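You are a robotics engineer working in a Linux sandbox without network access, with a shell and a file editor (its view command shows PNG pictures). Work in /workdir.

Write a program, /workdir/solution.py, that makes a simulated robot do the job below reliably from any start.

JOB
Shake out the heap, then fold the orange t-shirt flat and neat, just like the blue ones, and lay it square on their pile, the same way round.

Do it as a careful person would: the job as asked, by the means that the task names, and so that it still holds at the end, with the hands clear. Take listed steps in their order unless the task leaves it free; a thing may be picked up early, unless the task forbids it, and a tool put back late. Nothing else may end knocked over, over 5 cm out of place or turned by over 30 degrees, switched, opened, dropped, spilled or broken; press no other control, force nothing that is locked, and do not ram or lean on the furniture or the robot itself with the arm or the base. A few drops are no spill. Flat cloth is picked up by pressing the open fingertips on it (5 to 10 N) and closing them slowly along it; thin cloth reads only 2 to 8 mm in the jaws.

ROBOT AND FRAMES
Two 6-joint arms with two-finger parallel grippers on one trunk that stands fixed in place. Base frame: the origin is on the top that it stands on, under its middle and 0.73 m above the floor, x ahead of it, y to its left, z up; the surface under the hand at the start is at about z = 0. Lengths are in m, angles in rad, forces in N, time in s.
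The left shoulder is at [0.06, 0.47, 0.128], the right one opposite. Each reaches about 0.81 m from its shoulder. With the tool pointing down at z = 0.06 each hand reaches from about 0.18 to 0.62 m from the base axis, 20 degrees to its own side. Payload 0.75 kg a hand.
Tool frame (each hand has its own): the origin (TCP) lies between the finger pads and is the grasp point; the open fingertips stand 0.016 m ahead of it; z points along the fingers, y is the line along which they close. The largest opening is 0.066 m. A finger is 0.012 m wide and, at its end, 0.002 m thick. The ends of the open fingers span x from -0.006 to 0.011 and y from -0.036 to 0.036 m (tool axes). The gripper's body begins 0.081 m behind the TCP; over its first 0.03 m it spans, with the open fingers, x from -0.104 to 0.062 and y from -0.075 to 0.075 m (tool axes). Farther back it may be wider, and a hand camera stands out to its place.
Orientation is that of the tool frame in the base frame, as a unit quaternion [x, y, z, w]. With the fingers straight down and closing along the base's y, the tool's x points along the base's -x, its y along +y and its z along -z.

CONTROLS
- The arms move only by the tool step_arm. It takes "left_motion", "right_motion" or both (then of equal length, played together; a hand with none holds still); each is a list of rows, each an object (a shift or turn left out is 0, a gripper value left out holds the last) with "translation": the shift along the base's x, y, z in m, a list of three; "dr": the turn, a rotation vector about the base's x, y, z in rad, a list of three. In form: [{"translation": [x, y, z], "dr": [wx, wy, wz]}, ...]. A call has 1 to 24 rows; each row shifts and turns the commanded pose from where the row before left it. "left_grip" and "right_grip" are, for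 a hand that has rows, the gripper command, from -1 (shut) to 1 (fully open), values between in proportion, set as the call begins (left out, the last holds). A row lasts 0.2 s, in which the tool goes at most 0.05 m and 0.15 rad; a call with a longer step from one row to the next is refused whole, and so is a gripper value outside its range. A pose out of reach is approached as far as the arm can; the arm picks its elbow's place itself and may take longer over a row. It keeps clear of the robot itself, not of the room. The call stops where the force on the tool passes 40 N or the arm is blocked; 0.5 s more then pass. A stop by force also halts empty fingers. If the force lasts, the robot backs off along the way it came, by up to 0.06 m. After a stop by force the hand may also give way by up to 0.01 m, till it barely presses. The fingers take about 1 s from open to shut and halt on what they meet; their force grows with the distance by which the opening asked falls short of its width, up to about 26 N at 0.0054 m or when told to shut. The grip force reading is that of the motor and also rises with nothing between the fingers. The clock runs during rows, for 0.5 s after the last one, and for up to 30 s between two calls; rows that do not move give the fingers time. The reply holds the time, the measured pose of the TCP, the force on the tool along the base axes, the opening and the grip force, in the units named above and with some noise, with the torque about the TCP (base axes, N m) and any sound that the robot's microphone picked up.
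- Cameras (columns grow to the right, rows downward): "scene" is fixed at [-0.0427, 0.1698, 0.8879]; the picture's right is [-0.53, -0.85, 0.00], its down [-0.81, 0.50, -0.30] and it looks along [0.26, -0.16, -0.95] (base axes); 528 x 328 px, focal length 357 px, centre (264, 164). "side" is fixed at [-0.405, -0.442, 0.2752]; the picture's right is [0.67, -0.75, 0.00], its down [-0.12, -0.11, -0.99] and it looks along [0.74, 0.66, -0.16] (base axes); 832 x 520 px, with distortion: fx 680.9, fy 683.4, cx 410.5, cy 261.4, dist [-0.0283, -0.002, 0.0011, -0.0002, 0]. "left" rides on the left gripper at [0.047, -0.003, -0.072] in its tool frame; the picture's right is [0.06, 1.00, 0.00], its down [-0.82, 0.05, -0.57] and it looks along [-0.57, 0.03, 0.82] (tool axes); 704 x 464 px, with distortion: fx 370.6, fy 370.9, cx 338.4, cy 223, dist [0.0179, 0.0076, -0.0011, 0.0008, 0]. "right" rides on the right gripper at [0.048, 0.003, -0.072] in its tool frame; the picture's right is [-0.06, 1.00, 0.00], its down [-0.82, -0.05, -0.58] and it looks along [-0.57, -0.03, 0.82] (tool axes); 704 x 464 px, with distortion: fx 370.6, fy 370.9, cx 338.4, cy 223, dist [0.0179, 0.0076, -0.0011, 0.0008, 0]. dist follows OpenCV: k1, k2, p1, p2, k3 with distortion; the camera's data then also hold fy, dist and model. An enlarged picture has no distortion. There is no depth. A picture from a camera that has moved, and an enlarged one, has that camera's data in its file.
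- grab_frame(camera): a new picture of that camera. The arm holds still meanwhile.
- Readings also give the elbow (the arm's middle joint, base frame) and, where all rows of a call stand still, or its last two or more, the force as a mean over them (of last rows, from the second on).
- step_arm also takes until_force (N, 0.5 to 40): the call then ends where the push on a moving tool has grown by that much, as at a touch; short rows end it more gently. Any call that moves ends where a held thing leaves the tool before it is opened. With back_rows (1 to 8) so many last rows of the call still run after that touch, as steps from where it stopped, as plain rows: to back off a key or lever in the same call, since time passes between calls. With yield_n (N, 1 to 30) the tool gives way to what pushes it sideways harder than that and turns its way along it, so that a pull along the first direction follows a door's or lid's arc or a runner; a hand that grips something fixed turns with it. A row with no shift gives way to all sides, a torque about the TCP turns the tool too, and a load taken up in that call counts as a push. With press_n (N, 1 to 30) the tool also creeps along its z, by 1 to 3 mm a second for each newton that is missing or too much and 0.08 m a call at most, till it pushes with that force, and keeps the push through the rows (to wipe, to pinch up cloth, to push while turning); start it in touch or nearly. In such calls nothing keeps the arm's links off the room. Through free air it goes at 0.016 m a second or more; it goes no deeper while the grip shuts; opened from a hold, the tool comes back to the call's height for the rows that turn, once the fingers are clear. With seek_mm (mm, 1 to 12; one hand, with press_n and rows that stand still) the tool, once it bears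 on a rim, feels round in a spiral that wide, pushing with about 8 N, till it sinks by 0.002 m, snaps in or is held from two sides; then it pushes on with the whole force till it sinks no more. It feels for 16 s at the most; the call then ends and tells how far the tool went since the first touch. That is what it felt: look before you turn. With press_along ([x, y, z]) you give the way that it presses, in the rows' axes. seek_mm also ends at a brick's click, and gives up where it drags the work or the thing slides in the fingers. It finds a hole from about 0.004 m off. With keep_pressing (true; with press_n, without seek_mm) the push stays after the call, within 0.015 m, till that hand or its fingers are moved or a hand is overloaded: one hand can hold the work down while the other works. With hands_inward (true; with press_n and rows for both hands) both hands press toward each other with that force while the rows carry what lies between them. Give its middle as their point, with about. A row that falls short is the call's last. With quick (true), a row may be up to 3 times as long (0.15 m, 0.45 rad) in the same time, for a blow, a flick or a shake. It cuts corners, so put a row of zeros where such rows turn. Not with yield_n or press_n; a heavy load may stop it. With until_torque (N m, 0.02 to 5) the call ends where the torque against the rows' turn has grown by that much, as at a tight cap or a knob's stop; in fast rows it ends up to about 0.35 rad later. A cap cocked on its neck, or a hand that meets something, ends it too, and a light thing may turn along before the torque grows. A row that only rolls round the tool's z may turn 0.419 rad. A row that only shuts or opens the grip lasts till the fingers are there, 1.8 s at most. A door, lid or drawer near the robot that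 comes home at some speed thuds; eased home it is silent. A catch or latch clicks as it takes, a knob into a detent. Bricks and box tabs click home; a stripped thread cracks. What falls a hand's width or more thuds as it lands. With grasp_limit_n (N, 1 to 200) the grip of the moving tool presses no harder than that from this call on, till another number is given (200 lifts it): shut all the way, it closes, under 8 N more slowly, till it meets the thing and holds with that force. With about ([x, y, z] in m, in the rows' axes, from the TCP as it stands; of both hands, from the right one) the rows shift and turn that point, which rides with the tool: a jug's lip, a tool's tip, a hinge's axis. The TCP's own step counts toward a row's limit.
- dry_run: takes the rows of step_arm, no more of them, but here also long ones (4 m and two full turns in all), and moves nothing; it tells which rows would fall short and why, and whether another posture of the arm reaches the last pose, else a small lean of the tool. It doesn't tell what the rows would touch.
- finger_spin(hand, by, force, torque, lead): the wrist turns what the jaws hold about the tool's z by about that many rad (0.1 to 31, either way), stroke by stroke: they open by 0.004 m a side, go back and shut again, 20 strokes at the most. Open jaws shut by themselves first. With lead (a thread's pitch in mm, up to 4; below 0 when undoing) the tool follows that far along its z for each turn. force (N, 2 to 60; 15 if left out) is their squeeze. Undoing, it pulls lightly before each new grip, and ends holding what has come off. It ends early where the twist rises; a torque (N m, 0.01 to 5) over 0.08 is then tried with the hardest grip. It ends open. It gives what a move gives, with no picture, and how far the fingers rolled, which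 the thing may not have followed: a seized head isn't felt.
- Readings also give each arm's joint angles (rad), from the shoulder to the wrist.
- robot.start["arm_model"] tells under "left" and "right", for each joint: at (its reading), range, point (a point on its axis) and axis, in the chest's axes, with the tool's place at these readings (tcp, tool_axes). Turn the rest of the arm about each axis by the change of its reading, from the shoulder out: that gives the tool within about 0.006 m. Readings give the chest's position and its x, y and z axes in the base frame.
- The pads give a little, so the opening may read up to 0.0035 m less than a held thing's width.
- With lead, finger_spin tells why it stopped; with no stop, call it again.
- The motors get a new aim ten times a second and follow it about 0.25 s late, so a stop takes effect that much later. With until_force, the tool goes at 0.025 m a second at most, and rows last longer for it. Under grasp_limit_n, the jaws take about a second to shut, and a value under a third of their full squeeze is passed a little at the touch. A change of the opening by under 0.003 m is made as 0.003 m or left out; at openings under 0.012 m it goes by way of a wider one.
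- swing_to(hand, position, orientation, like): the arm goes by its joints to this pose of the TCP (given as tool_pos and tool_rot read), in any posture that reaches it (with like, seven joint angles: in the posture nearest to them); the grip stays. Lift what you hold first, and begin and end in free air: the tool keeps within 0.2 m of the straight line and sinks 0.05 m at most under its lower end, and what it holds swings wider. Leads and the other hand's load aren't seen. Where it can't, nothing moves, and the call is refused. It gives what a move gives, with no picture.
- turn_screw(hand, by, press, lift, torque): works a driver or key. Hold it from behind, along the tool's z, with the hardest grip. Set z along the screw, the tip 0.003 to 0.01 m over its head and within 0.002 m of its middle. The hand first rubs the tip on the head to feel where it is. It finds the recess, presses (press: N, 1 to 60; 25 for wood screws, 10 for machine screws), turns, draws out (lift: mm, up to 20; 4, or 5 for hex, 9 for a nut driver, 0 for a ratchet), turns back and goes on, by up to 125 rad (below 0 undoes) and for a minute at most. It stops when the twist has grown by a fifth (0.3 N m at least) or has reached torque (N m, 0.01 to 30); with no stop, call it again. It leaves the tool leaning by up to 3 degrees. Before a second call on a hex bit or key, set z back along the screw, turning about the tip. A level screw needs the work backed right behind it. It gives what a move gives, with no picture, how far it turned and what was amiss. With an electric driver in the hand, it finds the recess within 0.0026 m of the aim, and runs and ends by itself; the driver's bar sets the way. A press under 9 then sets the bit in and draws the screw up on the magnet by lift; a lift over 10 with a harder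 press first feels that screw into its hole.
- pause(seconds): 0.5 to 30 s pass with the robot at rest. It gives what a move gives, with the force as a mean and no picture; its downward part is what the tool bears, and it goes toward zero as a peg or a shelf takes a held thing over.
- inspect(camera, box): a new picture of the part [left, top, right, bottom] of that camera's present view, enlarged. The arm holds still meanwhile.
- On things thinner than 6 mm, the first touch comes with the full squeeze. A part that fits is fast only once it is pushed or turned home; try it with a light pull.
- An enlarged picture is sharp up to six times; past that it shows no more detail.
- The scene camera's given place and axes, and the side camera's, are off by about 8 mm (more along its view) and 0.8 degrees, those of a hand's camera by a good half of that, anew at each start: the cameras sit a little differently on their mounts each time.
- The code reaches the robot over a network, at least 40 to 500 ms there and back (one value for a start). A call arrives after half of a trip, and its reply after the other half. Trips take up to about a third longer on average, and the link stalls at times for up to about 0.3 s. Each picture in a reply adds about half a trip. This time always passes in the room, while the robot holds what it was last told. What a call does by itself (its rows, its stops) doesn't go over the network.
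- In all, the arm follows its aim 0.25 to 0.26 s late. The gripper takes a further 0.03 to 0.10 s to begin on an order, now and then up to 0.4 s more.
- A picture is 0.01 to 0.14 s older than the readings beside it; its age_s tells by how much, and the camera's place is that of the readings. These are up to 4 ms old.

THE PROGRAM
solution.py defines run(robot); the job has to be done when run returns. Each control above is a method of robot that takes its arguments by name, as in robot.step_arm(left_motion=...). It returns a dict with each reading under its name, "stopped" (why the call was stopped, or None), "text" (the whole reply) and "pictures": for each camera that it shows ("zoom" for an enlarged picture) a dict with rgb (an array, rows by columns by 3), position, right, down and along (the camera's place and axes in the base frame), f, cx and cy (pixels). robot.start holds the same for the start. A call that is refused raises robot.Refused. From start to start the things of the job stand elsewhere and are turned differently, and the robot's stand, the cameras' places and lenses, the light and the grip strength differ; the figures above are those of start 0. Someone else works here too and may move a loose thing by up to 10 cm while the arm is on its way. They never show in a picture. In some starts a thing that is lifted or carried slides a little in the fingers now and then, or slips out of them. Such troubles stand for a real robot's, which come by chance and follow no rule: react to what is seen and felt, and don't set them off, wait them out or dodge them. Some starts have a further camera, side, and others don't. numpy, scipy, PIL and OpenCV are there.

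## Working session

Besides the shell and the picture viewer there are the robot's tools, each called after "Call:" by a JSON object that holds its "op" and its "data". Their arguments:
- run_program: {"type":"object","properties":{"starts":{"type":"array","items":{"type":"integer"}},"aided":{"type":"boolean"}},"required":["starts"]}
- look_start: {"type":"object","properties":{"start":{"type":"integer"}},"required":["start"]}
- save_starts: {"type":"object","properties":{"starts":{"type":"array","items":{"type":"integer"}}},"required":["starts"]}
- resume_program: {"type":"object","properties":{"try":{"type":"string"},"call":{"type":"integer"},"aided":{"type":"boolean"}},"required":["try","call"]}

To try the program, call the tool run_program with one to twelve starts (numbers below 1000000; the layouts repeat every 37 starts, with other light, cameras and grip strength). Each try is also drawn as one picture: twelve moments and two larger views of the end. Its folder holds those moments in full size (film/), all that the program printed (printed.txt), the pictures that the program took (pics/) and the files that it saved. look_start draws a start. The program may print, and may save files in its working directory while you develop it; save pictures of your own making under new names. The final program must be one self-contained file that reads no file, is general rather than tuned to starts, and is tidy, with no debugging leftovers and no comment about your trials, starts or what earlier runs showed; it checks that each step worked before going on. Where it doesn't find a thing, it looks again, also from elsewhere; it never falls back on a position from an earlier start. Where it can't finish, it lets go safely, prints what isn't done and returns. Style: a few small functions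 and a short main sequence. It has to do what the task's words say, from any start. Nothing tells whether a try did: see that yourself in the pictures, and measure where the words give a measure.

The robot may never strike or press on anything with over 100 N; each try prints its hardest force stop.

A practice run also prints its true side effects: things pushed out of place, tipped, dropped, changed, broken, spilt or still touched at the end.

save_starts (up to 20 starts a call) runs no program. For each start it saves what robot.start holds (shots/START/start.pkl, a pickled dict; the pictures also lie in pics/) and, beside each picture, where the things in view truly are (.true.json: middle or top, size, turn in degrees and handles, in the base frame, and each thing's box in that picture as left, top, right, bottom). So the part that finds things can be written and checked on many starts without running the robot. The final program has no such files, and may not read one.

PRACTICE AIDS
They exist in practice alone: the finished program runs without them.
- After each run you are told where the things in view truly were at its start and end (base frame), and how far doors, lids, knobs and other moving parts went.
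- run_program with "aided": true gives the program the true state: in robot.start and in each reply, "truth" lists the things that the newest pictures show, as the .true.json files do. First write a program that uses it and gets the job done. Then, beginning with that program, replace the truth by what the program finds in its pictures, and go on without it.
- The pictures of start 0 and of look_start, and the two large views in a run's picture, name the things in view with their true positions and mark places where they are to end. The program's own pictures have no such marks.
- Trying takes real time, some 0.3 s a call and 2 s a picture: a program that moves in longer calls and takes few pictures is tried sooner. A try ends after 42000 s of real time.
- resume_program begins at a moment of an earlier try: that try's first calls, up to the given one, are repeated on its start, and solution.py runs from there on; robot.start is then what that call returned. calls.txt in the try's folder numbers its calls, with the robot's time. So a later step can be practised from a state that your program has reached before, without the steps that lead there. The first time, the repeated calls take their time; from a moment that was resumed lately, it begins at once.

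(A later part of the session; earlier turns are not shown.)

```bash
cd /workdir; cat > /tmp/a.py <<'E'
import pickle,numpy as np,cv2,json
ims=[]
for s in range(40):
    d=pickle.load(open(f'shots/{s}/start.pkl','rb'))
    th={}
    for c in d['pictures']:
        for t in json.load(open(f'shots/{s}/pics/000_{c}.true.json'))['things']:
            th[(t['name'],tuple(t['centre']))]=t
    print(s,len(d['pictures']),' | '.join(f"{t['name'][:8]} {t['centre']} {t.get('size','')} {t.get('yaw','')} {t.get('top_z','')} {t.get('lies_open','')}" for t in sorted(th.values(),key=lambda t:(t['name'],t['centre'][2]))))
    p=d['pictures']['scene']
    xs=np.arange(0.8,-0.5,-0.0033); ys=np.arange(0.7,-0.7,-0.0033)
    X,Y=np.meshgrid(xs,ys,indexing='ij'); P=np.stack([X,Y,0*X],-1)-p['position']
    z=P@p['along']; u=p['cx']+p['f']*(P@p['right'])/z; v=p['cy']+p['f']*(P@p['down'])/z
    im=cv2.remap(p['rgb'][:,:,::-1],u.astype('f4'),v.astype('f4'),cv2.INTER_LINEAR).copy()
    cv2.putText(im,str(s),(5,20),0,0.7,(0,255,255),2); ims.append(im)
cv2.imwrite('pics/m0.png',np.vstack([np.hstack(ims[i*4:i*4+4]) for i in range(3)]))
cv2.imwrite('pics/m1.png',np.vstack([np.hstack(ims[20+i*5:20+i*5+5]) for i in range(4)]))
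E
python3 /tmp/a.py
```

```text
0 4 folded b [0.481, 0.166, 0.022] [0.215, 0.244, 0.021] 59.0   | folded b [0.492, 0.158, 0.043] [0.215, 0.244, 0.021] 62.0   | guest la [0.498, 0.161, 0.007] [0.22, 0.28, 0.013] 60.0   | orange t [0.138, -0.108, 0.036]   0.13 0.17
1 4 folded b [0.479, 0.179, 0.022] [0.215, 0.244, 0.021] 44.0   | folded b [0.481, 0.167, 0.043] [0.215, 0.244, 0.021] 47.0   | guest la [0.487, 0.169, 0.007] [0.22, 0.28, 0.013] 45.0   | orange t [0.138, -0.108, 0.036]   0.13 0.17
2 4 folded b [0.557, 0.271, 0.022] [0.215, 0.244, 0.021] 25.0   | folded b [0.554, 0.258, 0.043] [0.215, 0.244, 0.021] 28.0   | guest la [0.56, 0.258, 0.007] [0.22, 0.28, 0.013] 27.0   | orange t [0.23, -0.033, 0.036]   0.13 0.18
3 4 folded b [0.555, 0.267, 0.022] [0.215, 0.244, 0.021] 43.0   | folded b [0.555, 0.255, 0.043] [0.215, 0.244, 0.021] 45.0   | guest la [0.561, 0.256, 0.007] [0.22, 0.28, 0.013] 44.0   | orange t [0.208, -0.038, 0.036]   0.13 0.17
4 4 folded b [0.498, 0.188, 0.022] [0.215, 0.244, 0.021] 50.0   | folded b [0.507, 0.178, 0.043] [0.215, 0.244, 0.021] 52.0   | guest la [0.513, 0.18, 0.007] [0.22, 0.28, 0.013] 51.0   | orange t [0.138, -0.108, 0.036]   0.13 0.17
5 4 folded b [0.56, 0.27, 0.022] [0.215, 0.244, 0.021] 32.0   | folded b [0.555, 0.254, 0.043] [0.215, 0.244, 0.021] 34.0   | guest la [0.561, 0.254, 0.007] [0.22, 0.28, 0.013] 33.0   | orange t [0.23, -0.033, 0.036]   0.13 0.18
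6 4 folded b [0.558, 0.242, 0.022] [0.215, 0.244, 0.021] 40.0   | folded b [0.557, 0.228, 0.043] [0.215, 0.244, 0.021] 43.0   | guest la [0.563, 0.229, 0.007] [0.22, 0.28, 0.013] 42.0   | orange t [0.215, -0.026, 0.036]   0.108 0.15
7 4 folded b [0.549, 0.265, 0.022] [0.215, 0.244, 0.021] 46.0   | folded b [0.554, 0.253, 0.043] [0.215, 0.244, 0.021] 49.0   | guest la [0.559, 0.255, 0.007] [0.22, 0.28, 0.013] 47.0   | orange t [0.215, -0.026, 0.036]   0.108 0.15
8 4 folded b [0.558, 0.251, 0.022] [0.215, 0.244, 0.021] 44.0   | folded b [0.56, 0.239, 0.043] [0.215, 0.244, 0.021] 46.0   | guest la [0.566, 0.24, 0.007] [0.22, 0.28, 0.013] 45.0   | orange t [0.215, -0.026, 0.036]   0.108 0.15
9 4 folded b [0.415, 0.119, 0.022] [0.215, 0.244, 0.021] 53.0   | folded b [0.425, 0.111, 0.043] [0.215, 0.244, 0.021] 56.0   | guest la [0.431, 0.113, 0.007] [0.22, 0.28, 0.013] 55.0   | orange t [0.067, -0.179, 0.036]   0.13 0.17
10 4 airer wi [-0.084, 0.197, 0.426]     | folded b [0.573, 0.255, 0.022] [0.215, 0.244, 0.021] 19.0   | folded b [0.573, 0.246, 0.043] [0.215, 0.244, 0.021] 22.0   | guest la [0.578, 0.245, 0.007] [0.22, 0.28, 0.013] 21.0   | orange t [0.23, -0.033, 0.036]   0.13 0.18
11 4 folded b [0.568, 0.256, 0.022] [0.215, 0.244, 0.021] 35.0   | folded b [0.563, 0.24, 0.043] [0.215, 0.244, 0.021] 38.0   | guest la [0.569, 0.241, 0.007] [0.22, 0.28, 0.013] 37.0   | orange t [0.215, -0.026, 0.036]   0.108 0.15
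12 4 folded b [0.508, 0.186, 0.022] [0.215, 0.244, 0.021] 35.0   | folded b [0.503, 0.169, 0.043] [0.215, 0.244, 0.021] 37.0   | guest la [0.509, 0.17, 0.007] [0.22, 0.28, 0.013] 36.0   | orange t [0.144, -0.097, 0.036]   0.108 0.15
13 4 folded b [0.555, 0.27, 0.022] [0.215, 0.244, 0.021] 47.0   | folded b [0.561, 0.257, 0.043] [0.215, 0.244, 0.021] 49.0   | guest la [0.567, 0.259, 0.007] [0.22, 0.28, 0.013] 48.0   | orange t [0.215, -0.026, 0.036]   0.108 0.15
14 4 folded b [0.558, 0.257, 0.022] [0.215, 0.244, 0.021] 40.0   | folded b [0.558, 0.243, 0.043] [0.215, 0.244, 0.021] 43.0   | guest la [0.563, 0.244, 0.007] [0.22, 0.28, 0.013] 42.0   | orange t [0.23, -0.033, 0.036]   0.13 0.18
15 4 folded b [0.553, 0.25, 0.022] [0.215, 0.244, 0.021] 54.0   | folded b [0.564, 0.241, 0.043] [0.215, 0.244, 0.021] 56.0   | guest la [0.569, 0.244, 0.007] [0.22, 0.28, 0.013] 55.0   | orange t [0.23, -0.033, 0.036]   0.13 0.18
16 4 folded b [0.537, 0.252, 0.022] [0.215, 0.244, 0.021] 50.0   | folded b [0.546, 0.241, 0.043] [0.215, 0.244, 0.021] 53.0   | guest la [0.552, 0.243, 0.007] [0.22, 0.28, 0.013] 51.0   | orange t [0.215, -0.026, 0.036]   0.108 0.15
17 4 folded b [0.488, 0.185, 0.022] [0.215, 0.244, 0.021] 51.0   | folded b [0.498, 0.175, 0.043] [0.215, 0.244, 0.021] 53.0   | guest la [0.504, 0.178, 0.007] [0.22, 0.28, 0.013] 52.0   | orange t [0.153, -0.115, 0.036]   0.108 0.15
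18 4 folded b [0.55, 0.265, 0.022] [0.215, 0.244, 0.021] 44.0   | folded b [0.552, 0.254, 0.043] [0.215, 0.244, 0.021] 47.0   | guest la [0.558, 0.256, 0.007] [0.22, 0.28, 0.013] 46.0   | orange t [0.23, -0.033, 0.036]   0.13 0.18
19 4 folded b [0.495, 0.185, 0.022] [0.215, 0.244, 0.021] 57.0   | folded b [0.506, 0.177, 0.043] [0.215, 0.244, 0.021] 60.0   | guest la [0.511, 0.18, 0.007] [0.22, 0.28, 0.013] 58.0   | orange t [0.159, -0.104, 0.036]   0.13 0.18
20 4 folded b [0.575, 0.255, 0.022] [0.215, 0.244, 0.021] 32.0   | folded b [0.57, 0.239, 0.043] [0.215, 0.244, 0.021] 35.0   | guest la [0.576, 0.239, 0.007] [0.22, 0.28, 0.013] 33.0   | orange t [0.23, -0.033, 0.036]   0.13 0.18
21 4 folded b [0.569, 0.263, 0.022] [0.215, 0.244, 0.021] 28.0   | folded b [0.565, 0.249, 0.043] [0.215, 0.244, 0.021] 30.0   | guest la [0.571, 0.249, 0.007] [0.22, 0.28, 0.013] 29.0   | orange t [0.215, -0.026, 0.036]   0.108 0.15
22 4 folded b [0.549, 0.259, 0.022] [0.215, 0.244, 0.021] 41.0   | folded b [0.549, 0.246, 0.043] [0.215, 0.244, 0.021] 44.0   | guest la [0.555, 0.247, 0.007] [0.22, 0.28, 0.013] 42.0   | orange t [0.224, -0.044, 0.036]   0.108 0.15
23 4 folded b [0.562, 0.248, 0.022] [0.215, 0.244, 0.021] 52.0   | folded b [0.572, 0.238, 0.043] [0.215, 0.244, 0.021] 54.0   | guest la [0.578, 0.241, 0.007] [0.22, 0.28, 0.013] 53.0   | orange t [0.224, -0.044, 0.036]   0.108 0.15
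24 4 folded b [0.491, 0.204, 0.022] [0.215, 0.244, 0.021] 37.0   | folded b [0.488, 0.189, 0.043] [0.215, 0.244, 0.021] 40.0   | guest la [0.493, 0.19, 0.007] [0.22, 0.28, 0.013] 38.0   | orange t [0.153, -0.115, 0.036]   0.108 0.15
25 4 folded b [0.5, 0.19, 0.022] [0.215, 0.244, 0.021] 46.0   | folded b [0.504, 0.178, 0.043] [0.215, 0.244, 0.021] 48.0   | guest la [0.51, 0.18, 0.007] [0.22, 0.28, 0.013] 47.0   | orange t [0.138, -0.108, 0.036]   0.13 0.17
26 4 folded b [0.543, 0.241, 0.022] [0.215, 0.244, 0.021] 57.0   | folded b [0.554, 0.233, 0.043] [0.215, 0.244, 0.021] 60.0   | guest la [0.559, 0.236, 0.007] [0.22, 0.28, 0.013] 58.0   | orange t [0.23, -0.033, 0.036]   0.13 0.18
27 4 folded b [0.552, 0.247, 0.022] [0.215, 0.244, 0.021] 44.0   | folded b [0.554, 0.235, 0.043] [0.215, 0.244, 0.021] 47.0   | guest la [0.559, 0.237, 0.007] [0.22, 0.28, 0.013] 46.0   | orange t [0.23, -0.033, 0.036]   0.13 0.18
28 4 folded b [0.561, 0.258, 0.022] [0.215, 0.244, 0.021] 39.0   | folded b [0.559, 0.243, 0.043] [0.215, 0.244, 0.021] 42.0   | guest la [0.565, 0.244, 0.007] [0.22, 0.28, 0.013] 40.0   | orange t [0.23, -0.033, 0.036]   0.13 0.18
29 4 airer wi [-0.084, 0.197, 0.426]     | folded b [0.568, 0.247, 0.022] [0.215, 0.244, 0.021] 41.0   | folded b [0.567, 0.234, 0.043] [0.215, 0.244, 0.021] 43.0   | guest la [0.573, 0.235, 0.007] [0.22, 0.28, 0.013] 42.0   | orange t [0.215, -0.026, 0.036]   0.108 0.15
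30 4 folded b [0.504, 0.19, 0.022] [0.215, 0.244, 0.021] 31.0   | folded b [0.499, 0.174, 0.043] [0.215, 0.244, 0.021] 33.0   | guest la [0.505, 0.174, 0.007] [0.22, 0.28, 0.013] 32.0   | orange t [0.144, -0.097, 0.036]   0.108 0.15
31 4 folded b [0.424, 0.125, 0.022] [0.215, 0.244, 0.021] 38.0   | folded b [0.422, 0.11, 0.043] [0.215, 0.244, 0.021] 41.0   | guest la [0.427, 0.111, 0.007] [0.22, 0.28, 0.013] 40.0   | orange t [0.067, -0.179, 0.036]   0.13 0.17
32 4 folded b [0.564, 0.258, 0.022] [0.215, 0.244, 0.021] 37.0   | folded b [0.561, 0.242, 0.043] [0.215, 0.244, 0.021] 40.0   | guest la [0.567, 0.243, 0.007] [0.22, 0.28, 0.013] 39.0   | orange t [0.215, -0.026, 0.036]   0.108 0.15
33 4 folded b [0.546, 0.265, 0.022] [0.215, 0.244, 0.021] 50.0   | folded b [0.555, 0.254, 0.043] [0.215, 0.244, 0.021] 52.0   | guest la [0.56, 0.256, 0.007] [0.22, 0.28, 0.013] 51.0   | orange t [0.215, -0.026, 0.036]   0.108 0.15
34 4 folded b [0.578, 0.26, 0.022] [0.215, 0.244, 0.021] 37.0   | folded b [0.575, 0.244, 0.043] [0.215, 0.244, 0.021] 39.0   | guest la [0.581, 0.245, 0.007] [0.22, 0.28, 0.013] 38.0   | orange t [0.23, -0.033, 0.036]   0.13 0.18
35 4 airer wi [-0.084, 0.197, 0.426]     | folded b [0.563, 0.255, 0.022] [0.215, 0.244, 0.021] 47.0   | folded b [0.57, 0.242, 0.043] [0.215, 0.244, 0.021] 50.0   | guest la [0.576, 0.244, 0.007] [0.22, 0.28, 0.013] 49.0   | orange t [0.208, -0.038, 0.036]   0.13 0.17
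36 4 folded b [0.57, 0.26, 0.022] [0.215, 0.244, 0.021] 44.0   | folded b [0.572, 0.249, 0.043] [0.215, 0.244, 0.021] 47.0   | guest la [0.578, 0.251, 0.007] [0.22, 0.28, 0.013] 46.0   | orange t [0.208, -0.038, 0.036]   0.13 0.17
37 4 folded b [0.481, 0.166, 0.022] [0.215, 0.244, 0.021] 59.0   | folded b [0.492, 0.158, 0.043] [0.215, 0.244, 0.021] 62.0   | guest la [0.498, 0.161, 0.007] [0.22, 0.28, 0.013] 60.0   | orange t [0.138, -0.108, 0.036]   0.13 0.17
38 4 folded b [0.479, 0.179, 0.022] [0.215, 0.244, 0.021] 44.0   | folded b [0.481, 0.167, 0.043] [0.215, 0.244, 0.021] 47.0   | guest la [0.487, 0.169, 0.007] [0.22, 0.28, 0.013] 45.0   | orange t [0.138, -0.108, 0.036]   0.13 0.17
39 4 folded b [0.557, 0.271, 0.022] [0.215, 0.244, 0.021] 25.0   | folded b [0.554, 0.258, 0.043] [0.215, 0.244, 0.021] 28.0   | guest la [0.56, 0.258, 0.007] [0.22, 0.28, 0.013] 27.0   | orange t [0.23, -0.033, 0.036]   0.13 0.18
```

View /workdir/pics/m1.png

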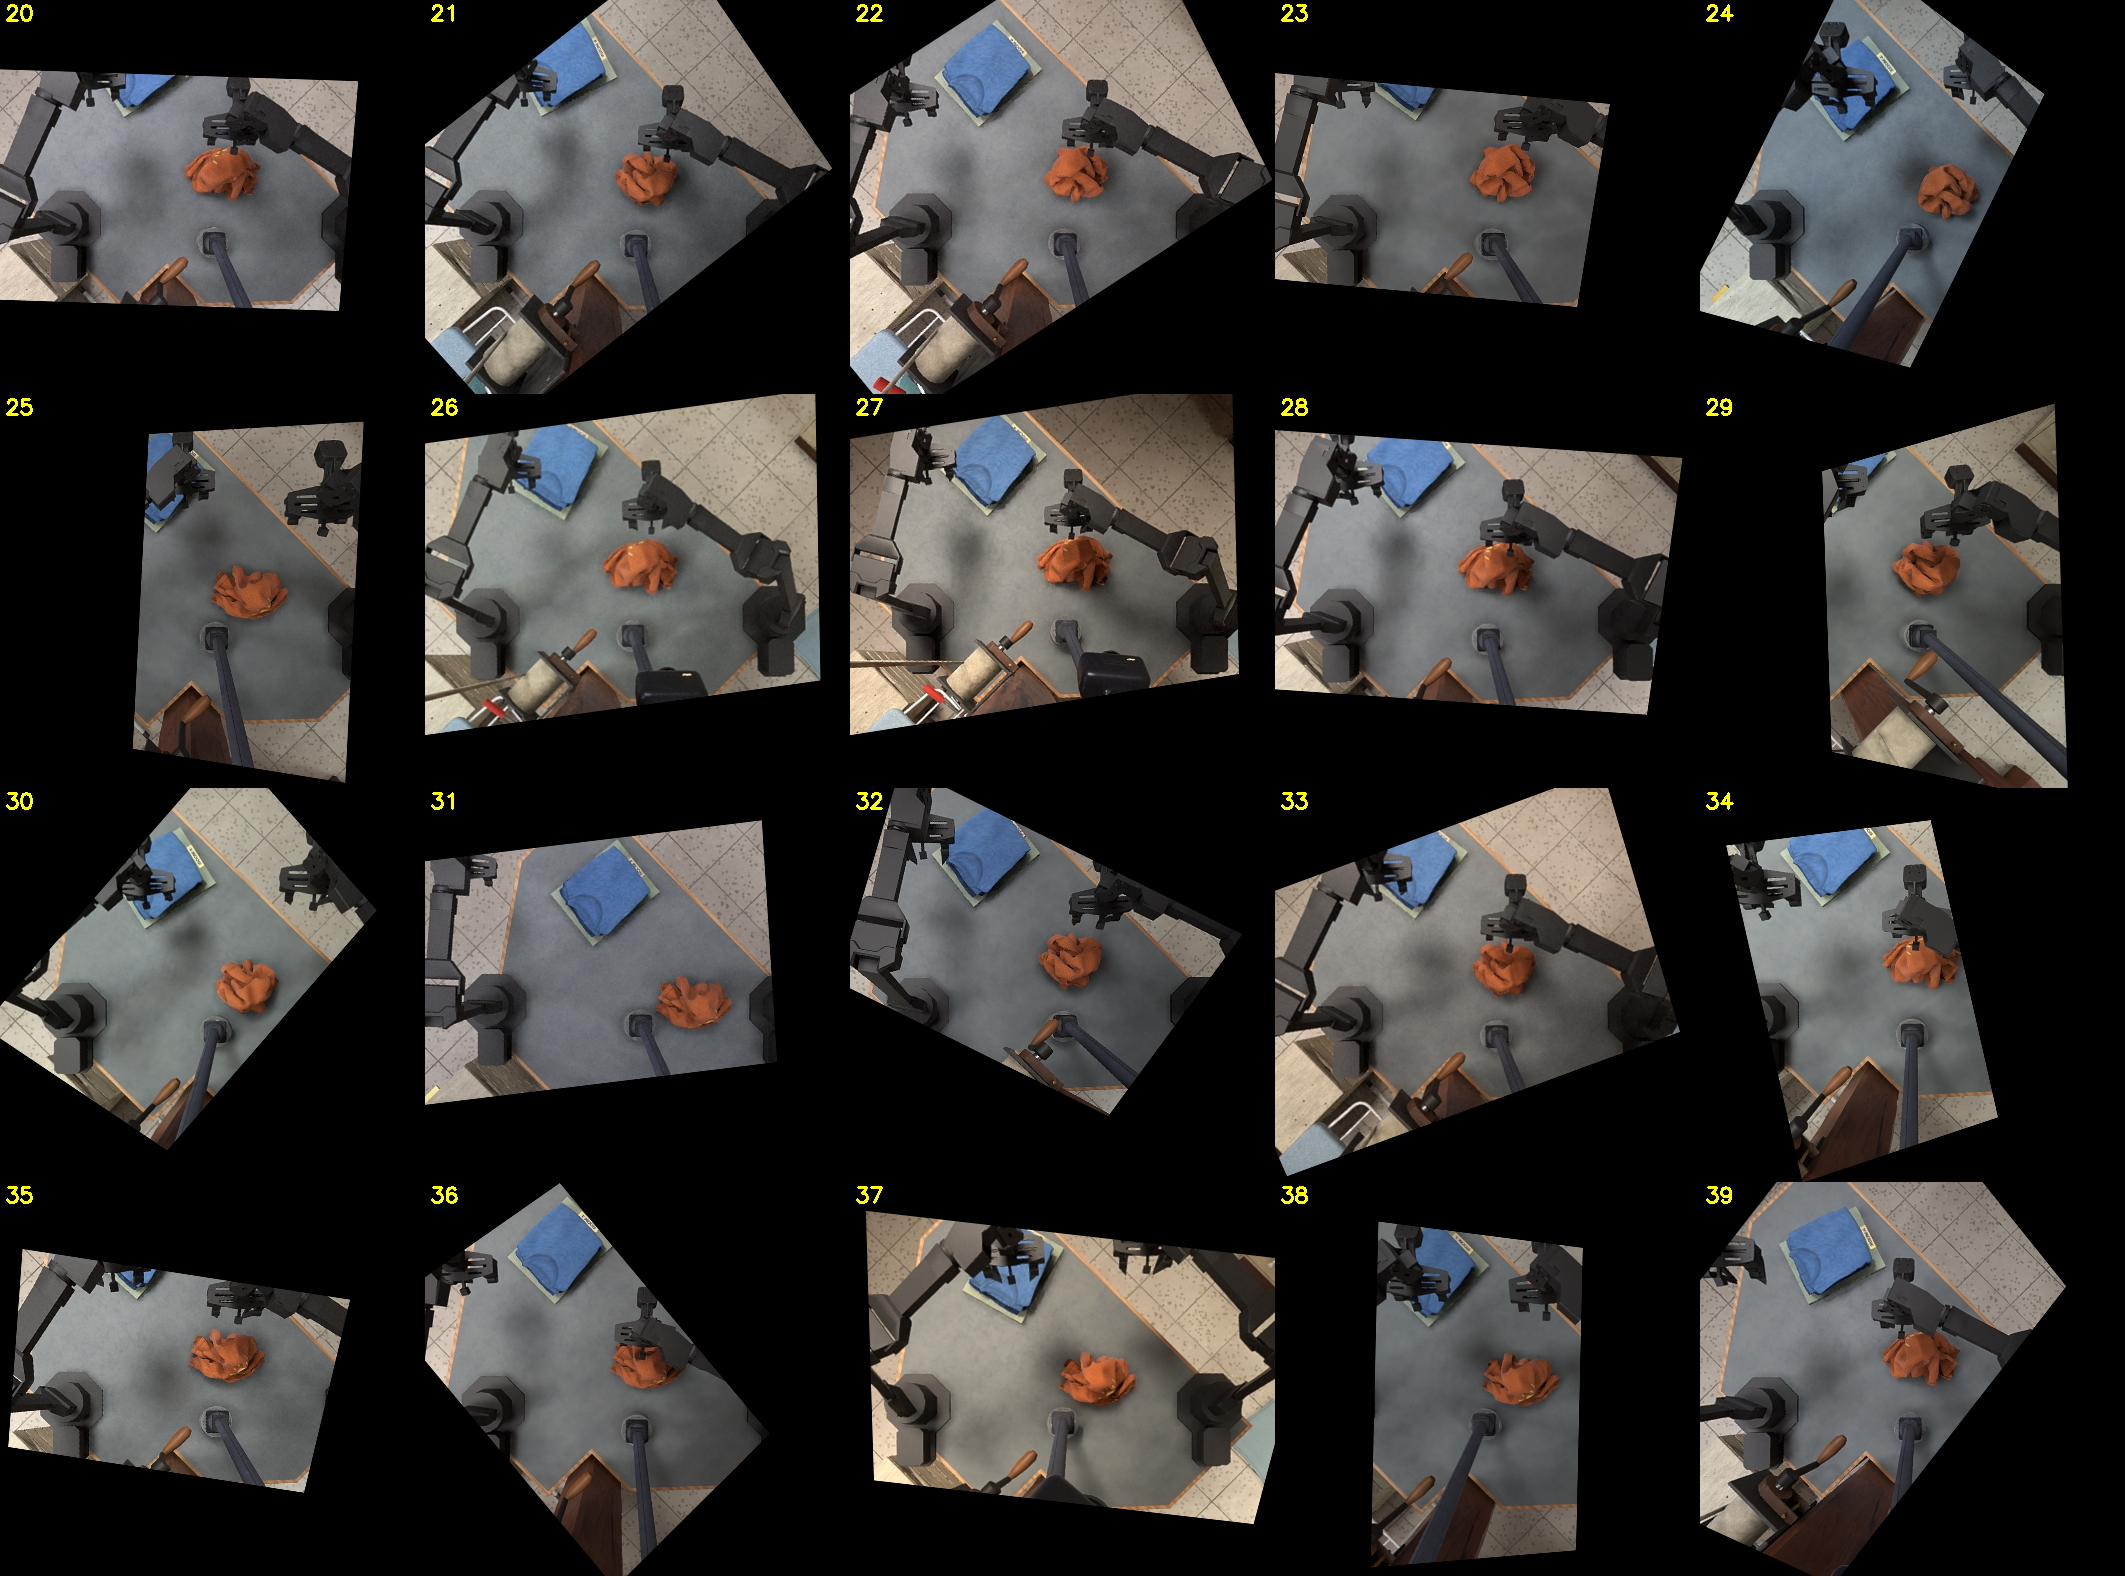

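```bash
cd /workdir; which gcc g++ cc clang tcc; pip list 2>/dev/null | head -40; python3 -c "
import cv2,numpy as np
a=[cv2.imread(f'shots/{s}/pics/000_left.png') for s in (1,9,17,24,30,37)]
cv2.imwrite('pics/m0.png',np.vstack([np.hstack(a[:2]),np.hstack(a[2:4]),np.hstack(a[4:])]))
"; cat shots/10/pics/000_scene.true.json; for s in 2 6 22 3; do echo; cat shots/$s/pics/000_scene.true.json | cut -c1-420; done
```

```text
{"time_s": 0.0, "things": [{"name": "orange t-shirt", "centre": [0.23, -0.033, 0.036], "corners": [[0.156, -0.127, 0.006], [0.25, -0.156, 0.017], [0.283, 0.05, 0.01], [0.218, 0.093, 0.011]], "top_z": 0.13, "own_corners": [[0.182, 0.025, 0.002], [0.25, -0.021, 0.002], [0.167, -0.12, 0.001], [0.247, 0.064, 0.001]], "lies_open": 0.18, "neck": [0.254, -0.141, 0.001], "box": [280, 69, 405, 157]}, {"name": "folded blue t-shirt", "centre": [0.573, 0.246, 0.043], "size": [0.215, 0.244, 0.021], "yaw": 22.0, "tilt": 0, "foot_top_z": [0.033, 0.053], "box": [144, 0, 212, 38]}, {"name": "folded blue t-shirt", "centre": [0.573, 0.255, 0.022], "size": [0.215, 0.244, 0.021], "yaw": 19.0, "tilt": 0, "foot_top_z": [0.01, 0.034], "box": [141, 0, 217, 41]}, {"name": "guest laundry board", "centre": [0.578, 0.245, 0.007], "size": [0.22, 0.28, 0.013], "yaw": 21.0, "tilt": 0, "foot_top_z": [0.0, 0.013], "box": [130, 0, 242, 53]}, {"name": "airer winch crank", "centre": [-0.084, 0.197, 0.426], "handles": [[-0.021, 0.134, 0.36]], "moves": "turns", "axis": [0.71, -0.71, 0.0], "pivot": [-0.062, 0.175, 0.47], "now": 0.0, "shut_open": [0.0, 1440.0], "box": [269, 253, 320, 328]}]}
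{"time_s": 0.0, "things": [{"name": "orange t-shirt", "centre": [0.23, -0.033, 0.036], "corners": [[0.156, -0.127, 0.006], [0.25, -0.156, 0.017], [0.283, 0.05, 0.01], [0.218, 0.093, 0.011]], "top_z": 0.13, "own_corners": [[0.182, 0.025, 0.002], [0.25, -0.021, 0.002], [0.167, -0.12, 0.001], [0.247, 0.064, 0.001]], "lies_open": 0.18, "neck": [0.254, -0.141, 0.001], "box": [287, 116, 402, 197]}, {"name": "folded blue t-

{"time_s": 0.0, "things": [{"name": "orange t-shirt", "centre": [0.215, -0.026, 0.036], "corners": [[0.127, -0.069, 0.012], [0.235, -0.136, 0.005], [0.291, 0.015, 0.035], [0.206, 0.067, 0.016]], "top_z": 0.108, "own_corners": [[0.132, -0.009, 0.004], [0.213, 0.061, 0.001], [0.27, -0.013, 0.009], [0.229, -0.051, 0.001]], "lies_open": 0.15, "neck": [0.261, -0.056, 0.015], "box": [301, 147, 375, 216]}, {"name": "folded 

{"time_s": 0.0, "things": [{"name": "orange t-shirt", "centre": [0.224, -0.044, 0.036], "corners": [[0.148, -0.086, 0.035], [0.233, -0.138, 0.016], [0.311, -0.001, 0.012], [0.204, 0.065, 0.005]], "top_z": 0.108, "own_corners": [[0.306, -0.062, 0.004], [0.225, -0.132, 0.001], [0.169, -0.058, 0.009], [0.21, -0.02, 0.001]], "lies_open": 0.15, "neck": [0.177, -0.015, 0.015], "box": [299, 162, 369, 229]}, {"name": "folded

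{"time_s": 0.0, "things": [{"name": "orange t-shirt", "centre": [0.208, -0.038, 0.036], "corners": [[0.155, -0.12, 0.01], [0.221, -0.164, 0.011], [0.283, 0.057, 0.006], [0.188, 0.086, 0.017]], "top_z": 0.13, "own_corners": [[0.257, -0.096, 0.002], [0.188, -0.05, 0.002], [0.271, 0.049, 0.001], [0.192, -0.134, 0.001]], "lies_open": 0.17, "neck": [0.184, 0.07, 0.001], "box": [279, 148, 370, 217]}, {"name": "folded blue which: no gcc in (/usr/local/sbin:/usr/local/bin:/usr/sbin:/usr/bin:/sbin:/bin)
which: no g++ in (/usr/local/sbin:/usr/local/bin:/usr/sbin:/usr/bin:/sbin:/bin)
which: no cc in (/usr/local/sbin:/usr/local/bin:/usr/sbin:/usr/bin:/sbin:/bin)
which: no clang in (/usr/local/sbin:/usr/local/bin:/usr/sbin:/usr/bin:/sbin:/bin)
which: no tcc in (/usr/local/sbin:/usr/local/bin:/usr/sbin:/usr/bin:/sbin:/bin)
```

View /workdir/pics/m0.png

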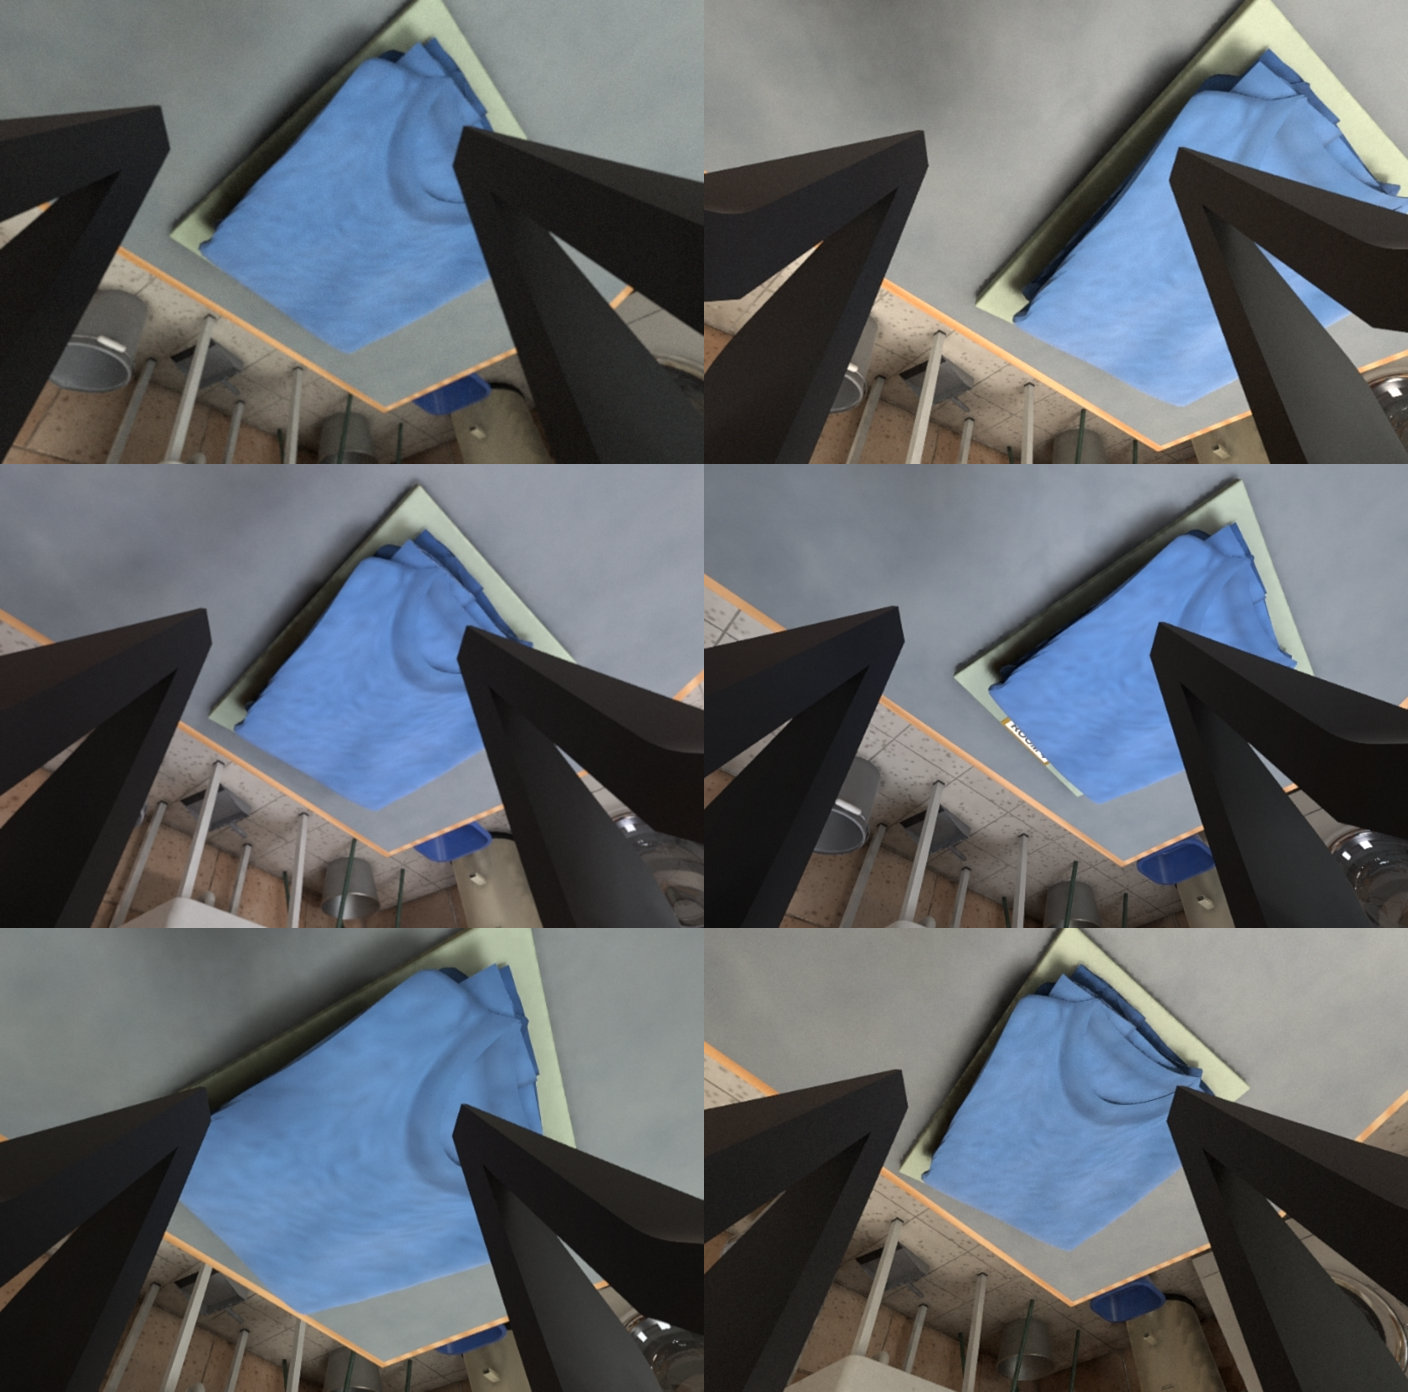

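Call:
{"op": "look_start", "data": {"start": 22}}

```text
time_s: 0.0
left_tool_pos: [0.3603, 0.4007, 0.1914]
left_tool_rot: [0.0, 1.0, 0.003, -0.004]
left_ft_force: [-0.1, -0.7, 0.3]
left_ft_torque: [-0.03, 0.01, 0.01]
left_finger_gap: 0.0659
left_gripper_force: 0.0
left_joint angles: [0.229, -0.152, 0.0, 1.866, -0.002, 1.44, 0.227]
left_elbow: [0.073, 0.4669, 0.4339]
right_tool_pos: [0.2867, -0.0419, 0.1537]
right_tool_rot: [0.0, 1.0, -0.006, -0.003]
right_ft_force: [-0.7, 1.3, -0.5]
right_ft_torque: [-0.03, 0.02, 0.03]
right_finger_gap: 0.0659
right_gripper_force: 0.0
right_joint angles: [1.084, 0.464, 0.0, 1.159, 0.002, 1.531, 1.082]
right_elbow: [0.1481, -0.304, 0.369]
chest position: [-0.0001, -0.0, 0.1279]
chest axes: [[1.0, 0.0, 0.0], [0.0, 1.0, 0.0], [0.0, 0.0, 1.0]]
pictures: runs/003_start22/pics/000_scene.png, runs/003_start22/pics/000_right.png, runs/003_start22/pics/000_left.png, runs/003_start22/pics/000_side.png
```

```bash
cd /workdir; cat > solution.py <<'E'
import numpy as np, time, os, sys
from scipy.spatial.transform import Rotation as Rot
np.set_printoptions(precision=4,suppress=True)
def run(robot):
    print(os.getcwd(), [a for a in dir(robot) if not a.startswith('_')])
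    S={'r':robot.start}
    def show(tag,h):
        r=S['r']; print(tag,'t',r['time_s'],'pos',r[h+'_tool_pos'],r[h+'_tool_rot'],'F',r[h+'_ft_force'],'gap',r[h+'_finger_gap'],r[h+'_gripper_force'],r['stopped'],list(r['pictures']),'wall',round(time.time()-t0,1))
    def mv(h,p,grip=None,step=0.04,**k):
        d=np.array(p)-S['r'][h+'_tool_pos']; n=max(1,int(np.ceil(np.linalg.norm(d)/step)))
        a={h+'_motion':[{'translation':(d/n).tolist()}]*n}
        if grip is not None: a[h+'_grip']=grip
        S['r']=robot.step_arm(**a,**k); show(str(np.array(p)),h)
    def still(h,n,grip=None,**k):
        a={h+'_motion':[{'translation':[0,0,0]}]*n}
        if grip is not None: a[h+'_grip']=grip
        S['r']=robot.step_arm(**a,**k); show('still',h)
    t0=time.time()
    mv('left',[0.3,0.4,0.3]); print(S['r']['text']); print(S['r'].keys())
    still('left',2); still('left',2)
    c=[t for t in robot.start['truth'] if 'orange' in t['name']][0]['centre'] if isinstance(robot.start['truth'],list) else None
    print(robot.start['truth'])
    mv('right',[c[0],c[1],0.16])
    mv('right',[c[0],c[1],0.05])
    still('right',6,grip=-1)
    mv('right',[c[0],c[1]-0.05,0.33])
    r=robot.grab_frame(camera='side'); print(r['text'], time.time()-t0)
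    r=robot.grab_frame(camera='scene'); print(r.get('truth'), time.time()-t0)
    ax=np.array([0.38,-0.164,0]); ax/=np.linalg.norm(ax)
    rows=[{'translation':[0,0,0.025],'dr':(ax*0.12).tolist()}]*12
    print(robot.dry_run(right_motion=rows)['text'])
    S['r']=robot.step_arm(right_motion=rows); show('up','right')
    r=robot.grab_frame(camera='side'); print(r.get('truth'), time.time()-t0)
    r=robot.inspect(camera='scene',box=[132,82,396,246]); print(r['text'], {k:(v.shape if k=='rgb' else v) for k,v in r['pictures']['zoom'].items()}, time.time()-t0)
    r=robot.inspect(camera='scene',box=[0,0,528,328]); print(r['text'], {k:(v.shape if k=='rgb' else v) for k,v in r['pictures']['zoom'].items()}, time.time()-t0)
    r=robot.pause(seconds=2); print(r['text'], time.time()-t0)
E
```

```text
(no output)
```

Call:
{"op": "run_program", "data": {"starts": [22], "aided": true}}

```text
start 22: the program ran to its end; ended at 19 s after 15 calls; force stops 0; side effects: gl tee is still touched; picture: runs/004_start22/film.png
truly, at the start (base frame, m): orange t-shirt middle [0.224, -0.044, 0.036], its own corners (two of the hem, then the upper outer ends) [[0.306, -0.062, 0.004], [0.225, -0.132, 0.001], [0.169, -0.058, 0.009], [0.21, -0.02, 0.001]], the middle of its top edge [0.177, -0.015, 0.015], 15% lying open; folded blue t-shirt middle [0.549, 0.246, 0.043], turned 44.0 degrees; folded blue t-shirt middle [0.549, 0.259, 0.022], turned 41.0 degrees; guest laundry board middle [0.555, 0.247, 0.007], turned 42.0 degrees
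truly, at the end (base frame, m): orange t-shirt middle [0.252, -0.052, 0.49], its own corners (two of the hem, then the upper outer ends) [[0.317, -0.087, 0.306], [0.239, -0.047, 0.377], [0.207, -0.047, 0.483], [0.283, 0.001, 0.341]], the middle of its top edge [0.225, -0.031, 0.478], 11% lying open; folded blue t-shirt middle [0.549, 0.246, 0.043], turned 44.0 degrees; folded blue t-shirt middle [0.549, 0.259, 0.022], turned 41.0 degrees; guest laundry board middle [0.555, 0.247, 0.007], turned 42.0 degrees
truly, parts that move: airer winch crank turns from 0 (shut) to 1440 (open) degrees: 0 at the start, 0 to 0 on the way, 0 at the end
62, 0.175, 0.47], 'now': 0.0, 'shut_open': [0.0, 1440.0]}] 75.1115198135376
every row is in reach
up t 15.7 pos [0.2278, -0.0784, 0.6181] [-0.001, 0.764, 0.593, 0.256] F [3.3, 7.3, 11.2] gap 0.0065 26.2 None [] wall 109.3
[{'name': 'orange t-shirt', 'centre': [0.252, -0.052, 0.49], 'corners': [[0.169, -0.087, 0.54], [0.317, -0.119, 0.324], [0.325, -0.027, 0.389], [0.236, 0.042, 0.404]], 'top_z': 0.624, 'own_corners': [[0.32, -0.087, 0.306], [0.24, -0.047, 0.377], [0.207, -0.048, 0.483], [0.283, 0.0, 0.341]], 'lies_open': 0.11, 'neck': [0.225, -0.031, 0.478]}, {'name': 'folded blue t-shirt', 'centre': [0.549, 0.246, 0.043], 'size': [0.215, 0.244, 0.021], 'yaw': 44.0, 'tilt': 0, 'foot_top_z': [0.033, 0.053]}, {'name': 'folded blue t-shirt', 'centre': [0.549, 0.259, 0.022], 'size': [0.215, 0.244, 0.021], 'yaw': 41.0, 'tilt': 0, 'foot_top_z': [0.01, 0.034]}, {'name': 'guest laundry board', 'centre': [0.555, 0.247, 0.007], 'size': [0.22, 0.28, 0.013], 'yaw': 42.0, 'tilt': 0, 'foot_top_z': [0.0, 0.013]}] 112.25908756256104
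2.00 times; it has an f, cx and cy of its own {'position': array([0.0903, 0.1094, 0.931 ]), 'right': array([ 0.5444, -0.8388,  0.    ]), 'down': array([-0.8316, -0.5397, -0.1312]), 'along': array([ 0.1101,  0.0714, -0.9914]), 'f': 628.5, 'cx': 264.0, 'cy': 164.0, 'age_s': 0.053, 'rgb': (328, 528, 3)} 115.90485906600952
1.00 times; it has an f, cx and cy of its own {'position': array([0.0903, 0.1094, 0.931 ]), 'right': array([ 0.5444, -0.8388,  0.    ]), 'down': array([-0.8316, -0.5397, -0.1312]), 'along': array([ 0.1101,  0.0714, -0.9914]), 'f': 314.2, 'cx': 264.0, 'cy': 164.0, 'age_s': 0.106, 'rgb': (328, 528, 3)} 119.57218813896179
time_s: 19.4
left_tool_pos: [0.3042, 0.3977, 0.2949]
left_tool_rot: [0.0, 1.0, 0.005, -0.013]
left_ft_force: [1.3, 1.0, -6.1]
left_mean force: [1.16, 0.48, -5.52]
left_ft_torque: [-0.12, -0.24, -0.02]
left_finger_gap: 0.0659
left_gripper_force: 0.1
left_joint angles: [0.288, -0.305, 0.0, 1.665, -0.002, 1.81, 0.288]
left_elbow: [0.028, 0.479, 0.4319]
right_tool_pos: [0.2278, -0.0784, 0.6185]
right_tool_rot: [0.0, 0.763, 0.593, 0.257]
right_ft_force: [1.3, 4.8, 6.3]
right_mean force: [1.61, 5.54, 6.58]
right_ft_torque: [-0.47, 0.12, -0.1]
right_finger_gap: 0.0065
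right_gripper_force: 26.8
right_joint angles: [1.168, -0.12, 0.0, 0.876, -0.005, 0.981, 1.164]
right_elbow: [0.0689, -0.4489, 0.4331]
chest position: [-0.0001, -0.0, 0.1279]
chest axes: [[1.0, 0.0, 0.0], [0.0, 1.0, 0.0], [0.0, 0.0, 1.0]] 144.44588232040405
```

```bash
cd /workdir; ls -R runs/004_start22 | head -50; cut -c1-260 runs/004_start22/printed.txt | head -60; cat runs/004_start22/calls.txt | cut -c1-200
```

```text
runs/004_start22:
calls.txt
film
film.png
pics
printed.txt
solution.py

runs/004_start22/film:
00_0s.png
01_0s.png
02_6s.png
03_6s.png
04_12s.png
05_12s.png
06_12s.png
07_12s.png
08_19s.png
09_19s.png
10_19s.png
11_19s.png

runs/004_start22/pics:
000_left.json
000_left.png
000_right.json
000_right.png
000_scene.json
000_scene.png
000_side.json
000_side.png
010_side.json
010_side.png
011_scene.json
011_scene.png
014_side.json
014_side.png
015_zoom.json
015_zoom.png
016_zoom.json
016_zoom.png
/workdir/runs/004_start22 ['Refused', 'start']
[0.3 0.4 0.3] t 1.4 pos [0.3044, 0.3983, 0.2941] [-0.001, 1.0, 0.005, -0.013] F [1.1, 0.8, -4.8] gap 0.0659 0.0 None [] wall 1.3
time_s: 1.4
left_tool_pos: [0.3044, 0.3983, 0.2941]
left_tool_rot: [-0.001, 1.0, 0.005, -0.013]
left_ft_force: [1.1, 0.8, -4.8]
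left_ft_torque: [-0.1, -0.19, 0.0]
left_finger_gap: 0.0659
left_gripper_force: 0.0
left_joint angles: [0.288, -0.305, 0.0, 1.669, -0.002, 1.806, 0.288]
left_elbow: [0.028, 0.479, 0.4319]
right_tool_pos: [0.2865, -0.0424, 0.1535]
right_tool_rot: [0.0, 1.0, -0.007, -0.004]
right_ft_force: [-4.5, -9.4, -4.4]
right_ft_torque: [0.32, -0.14, 0.01]
right_finger_gap: 0.0659
right_gripper_force: 0.1
right_joint angles: [1.084, 0.464, 0.0, 1.161, 0.002, 1.534, 1.082]
right_elbow: [0.1481, -0.304, 0.369]
left joints allow a turn about the tool's z of: [3.316, -2.618]
chest position: [-0.0001, -0.0, 0.1279]
chest axes: [[1.0, 0.0, 0.0], [0.0, 1.0, 0.0], [0.0, 0.0, 1.0]]
dict_keys(['stopped', 'text', 'time_s', 'left_tool_pos', 'left_tool_rot', 'left_ft_force', 'left_ft_torque', 'left_finger_gap', 'left_gripper_force', 'left_joint angles', 'left_elbow', 'right_tool_pos', 'right_tool_rot', 'right_ft_force', 'right_ft_torque', 'r
still t 2.6 pos [0.3042, 0.3977, 0.2948] [0.0, 1.0, 0.005, -0.013] F [0.3, 1.3, -5.4] gap 0.0659 0.0 None [] wall 2.4
still t 3.7 pos [0.3042, 0.3977, 0.2948] [0.0, 1.0, 0.005, -0.013] F [0.7, 0.6, -6.3] gap 0.0659 0.1 None [] wall 3.3
[{'name': 'orange t-shirt', 'centre': [0.224, -0.044, 0.036], 'corners': [[0.148, -0.086, 0.035], [0.233, -0.138, 0.016], [0.311, -0.001, 0.012], [0.204, 0.065, 0.005]], 'top_z': 0.108, 'own_corners': [[0.306, -0.062, 0.004], [0.225, -0.132, 0.001], [0.169, -0
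[ 0.224 -0.044  0.16 ] t 4.8 pos [0.2275, -0.0419, 0.1518] [-0.001, 1.0, -0.018, -0.007] F [6.0, 14.3, 2.9] gap 0.0659 0.0 None [] wall 4.3
[ 0.224 -0.044  0.05 ] t 6.2 pos [0.2233, -0.0466, 0.0694] [0.0, 1.0, 0.002, 0.001] F [1.1, 1.3, 4.9] gap 0.0659 0.0 None [] wall 9.6
still t 9.5 pos [0.222, -0.0473, 0.0663] [0.002, 1.0, 0.002, 0.002] F [1.2, 3.4, 3.6] gap 0.0067 27.4 None [] wall 48.2
[ 0.224 -0.094  0.33 ] t 11.7 pos [0.2232, -0.0902, 0.3277] [0.003, 1.0, -0.002, 0.0] F [-6.2, -14.6, -13.2] gap 0.0067 27.1 None [] wall 69.5
taken 72.2643415927887
[{'name': 'orange t-shirt', 'centre': [0.231, -0.097, 0.198], 'corners': [[0.142, -0.142, 0.278], [0.268, -0.186, 0.111], [0.335, -0.098, 0.05], [0.188, -0.025, 0.085]], 'top_z': 0.348, 'own_corners': [[0.312, -0.089, 0.018], [0.215, -0.138, 0.089], [0.176, -0
every row is in reach
up t 15.7 pos [0.2278, -0.0784, 0.6181] [-0.001, 0.764, 0.593, 0.256] F [3.3, 7.3, 11.2] gap 0.0065 26.2 None [] wall 109.3
[{'name': 'orange t-shirt', 'centre': [0.252, -0.052, 0.49], 'corners': [[0.169, -0.087, 0.54], [0.317, -0.119, 0.324], [0.325, -0.027, 0.389], [0.236, 0.042, 0.404]], 'top_z': 0.624, 'own_corners': [[0.32, -0.087, 0.306], [0.24, -0.047, 0.377], [0.207, -0.048
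2.00 times; it has an f, cx and cy of its own {'position': array([0.0903, 0.1094, 0.931 ]), 'right': array([ 0.5444, -0.8388,  0.    ]), 'down': array([-0.8316, -0.5397, -0.1312]), 'along': array([ 0.1101,  0.0714, -0.9914]), 'f': 628.5, 'cx': 264.0, 'cy': 164
1.00 times; it has an f, cx and cy of its own {'position': array([0.0903, 0.1094, 0.931 ]), 'right': array([ 0.5444, -0.8388,  0.    ]), 'down': array([-0.8316, -0.5397, -0.1312]), 'along': array([ 0.1101,  0.0714, -0.9914]), 'f': 314.2, 'cx': 264.0, 'cy': 164
time_s: 19.4
left_tool_pos: [0.3042, 0.3977, 0.2949]
left_tool_rot: [0.0, 1.0, 0.005, -0.013]
left_ft_force: [1.3, 1.0, -6.1]
left_mean force: [1.16, 0.48, -5.52]
left_ft_torque: [-0.12, -0.24, -0.02]
left_finger_gap: 0.0659
left_gripper_force: 0.1
left_joint angles: [0.288, -0.305, 0.0, 1.665, -0.002, 1.81, 0.288]
left_elbow: [0.028, 0.479, 0.4319]
right_tool_pos: [0.2278, -0.0784, 0.6185]
right_tool_rot: [0.0, 0.763, 0.593, 0.257]
right_ft_force: [1.3, 4.8, 6.3]
right_mean force: [1.61, 5.54, 6.58]
right_ft_torque: [-0.47, 0.12, -0.1]
right_finger_gap: 0.0065
right_gripper_force: 26.8
right_joint angles: [1.168, -0.12, 0.0, 0.876, -0.005, 0.981, 1.164]
right_elbow: [0.0689, -0.4489, 0.4331]
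chest position: [-0.0001, -0.0, 0.1279]
chest axes: [[1.0, 0.0, 0.0], [0.0, 1.0, 0.0], [0.0, 0.0, 1.0]] 144.44588232040405
1 1.4 s step_arm
2 2.6 s step_arm
3 3.7 s step_arm
4 4.8 s step_arm
5 6.2 s step_arm
6 9.5 s step_arm
7 11.7 s step_arm
8 11.9 s grab_frame
9 12.2 s grab_frame
10 12.6 s dry_run
11 15.7 s step_arm
12 15.9 s grab_frame
13 16.2 s inspect
14 16.5 s inspect
15 19.4 s pause
```

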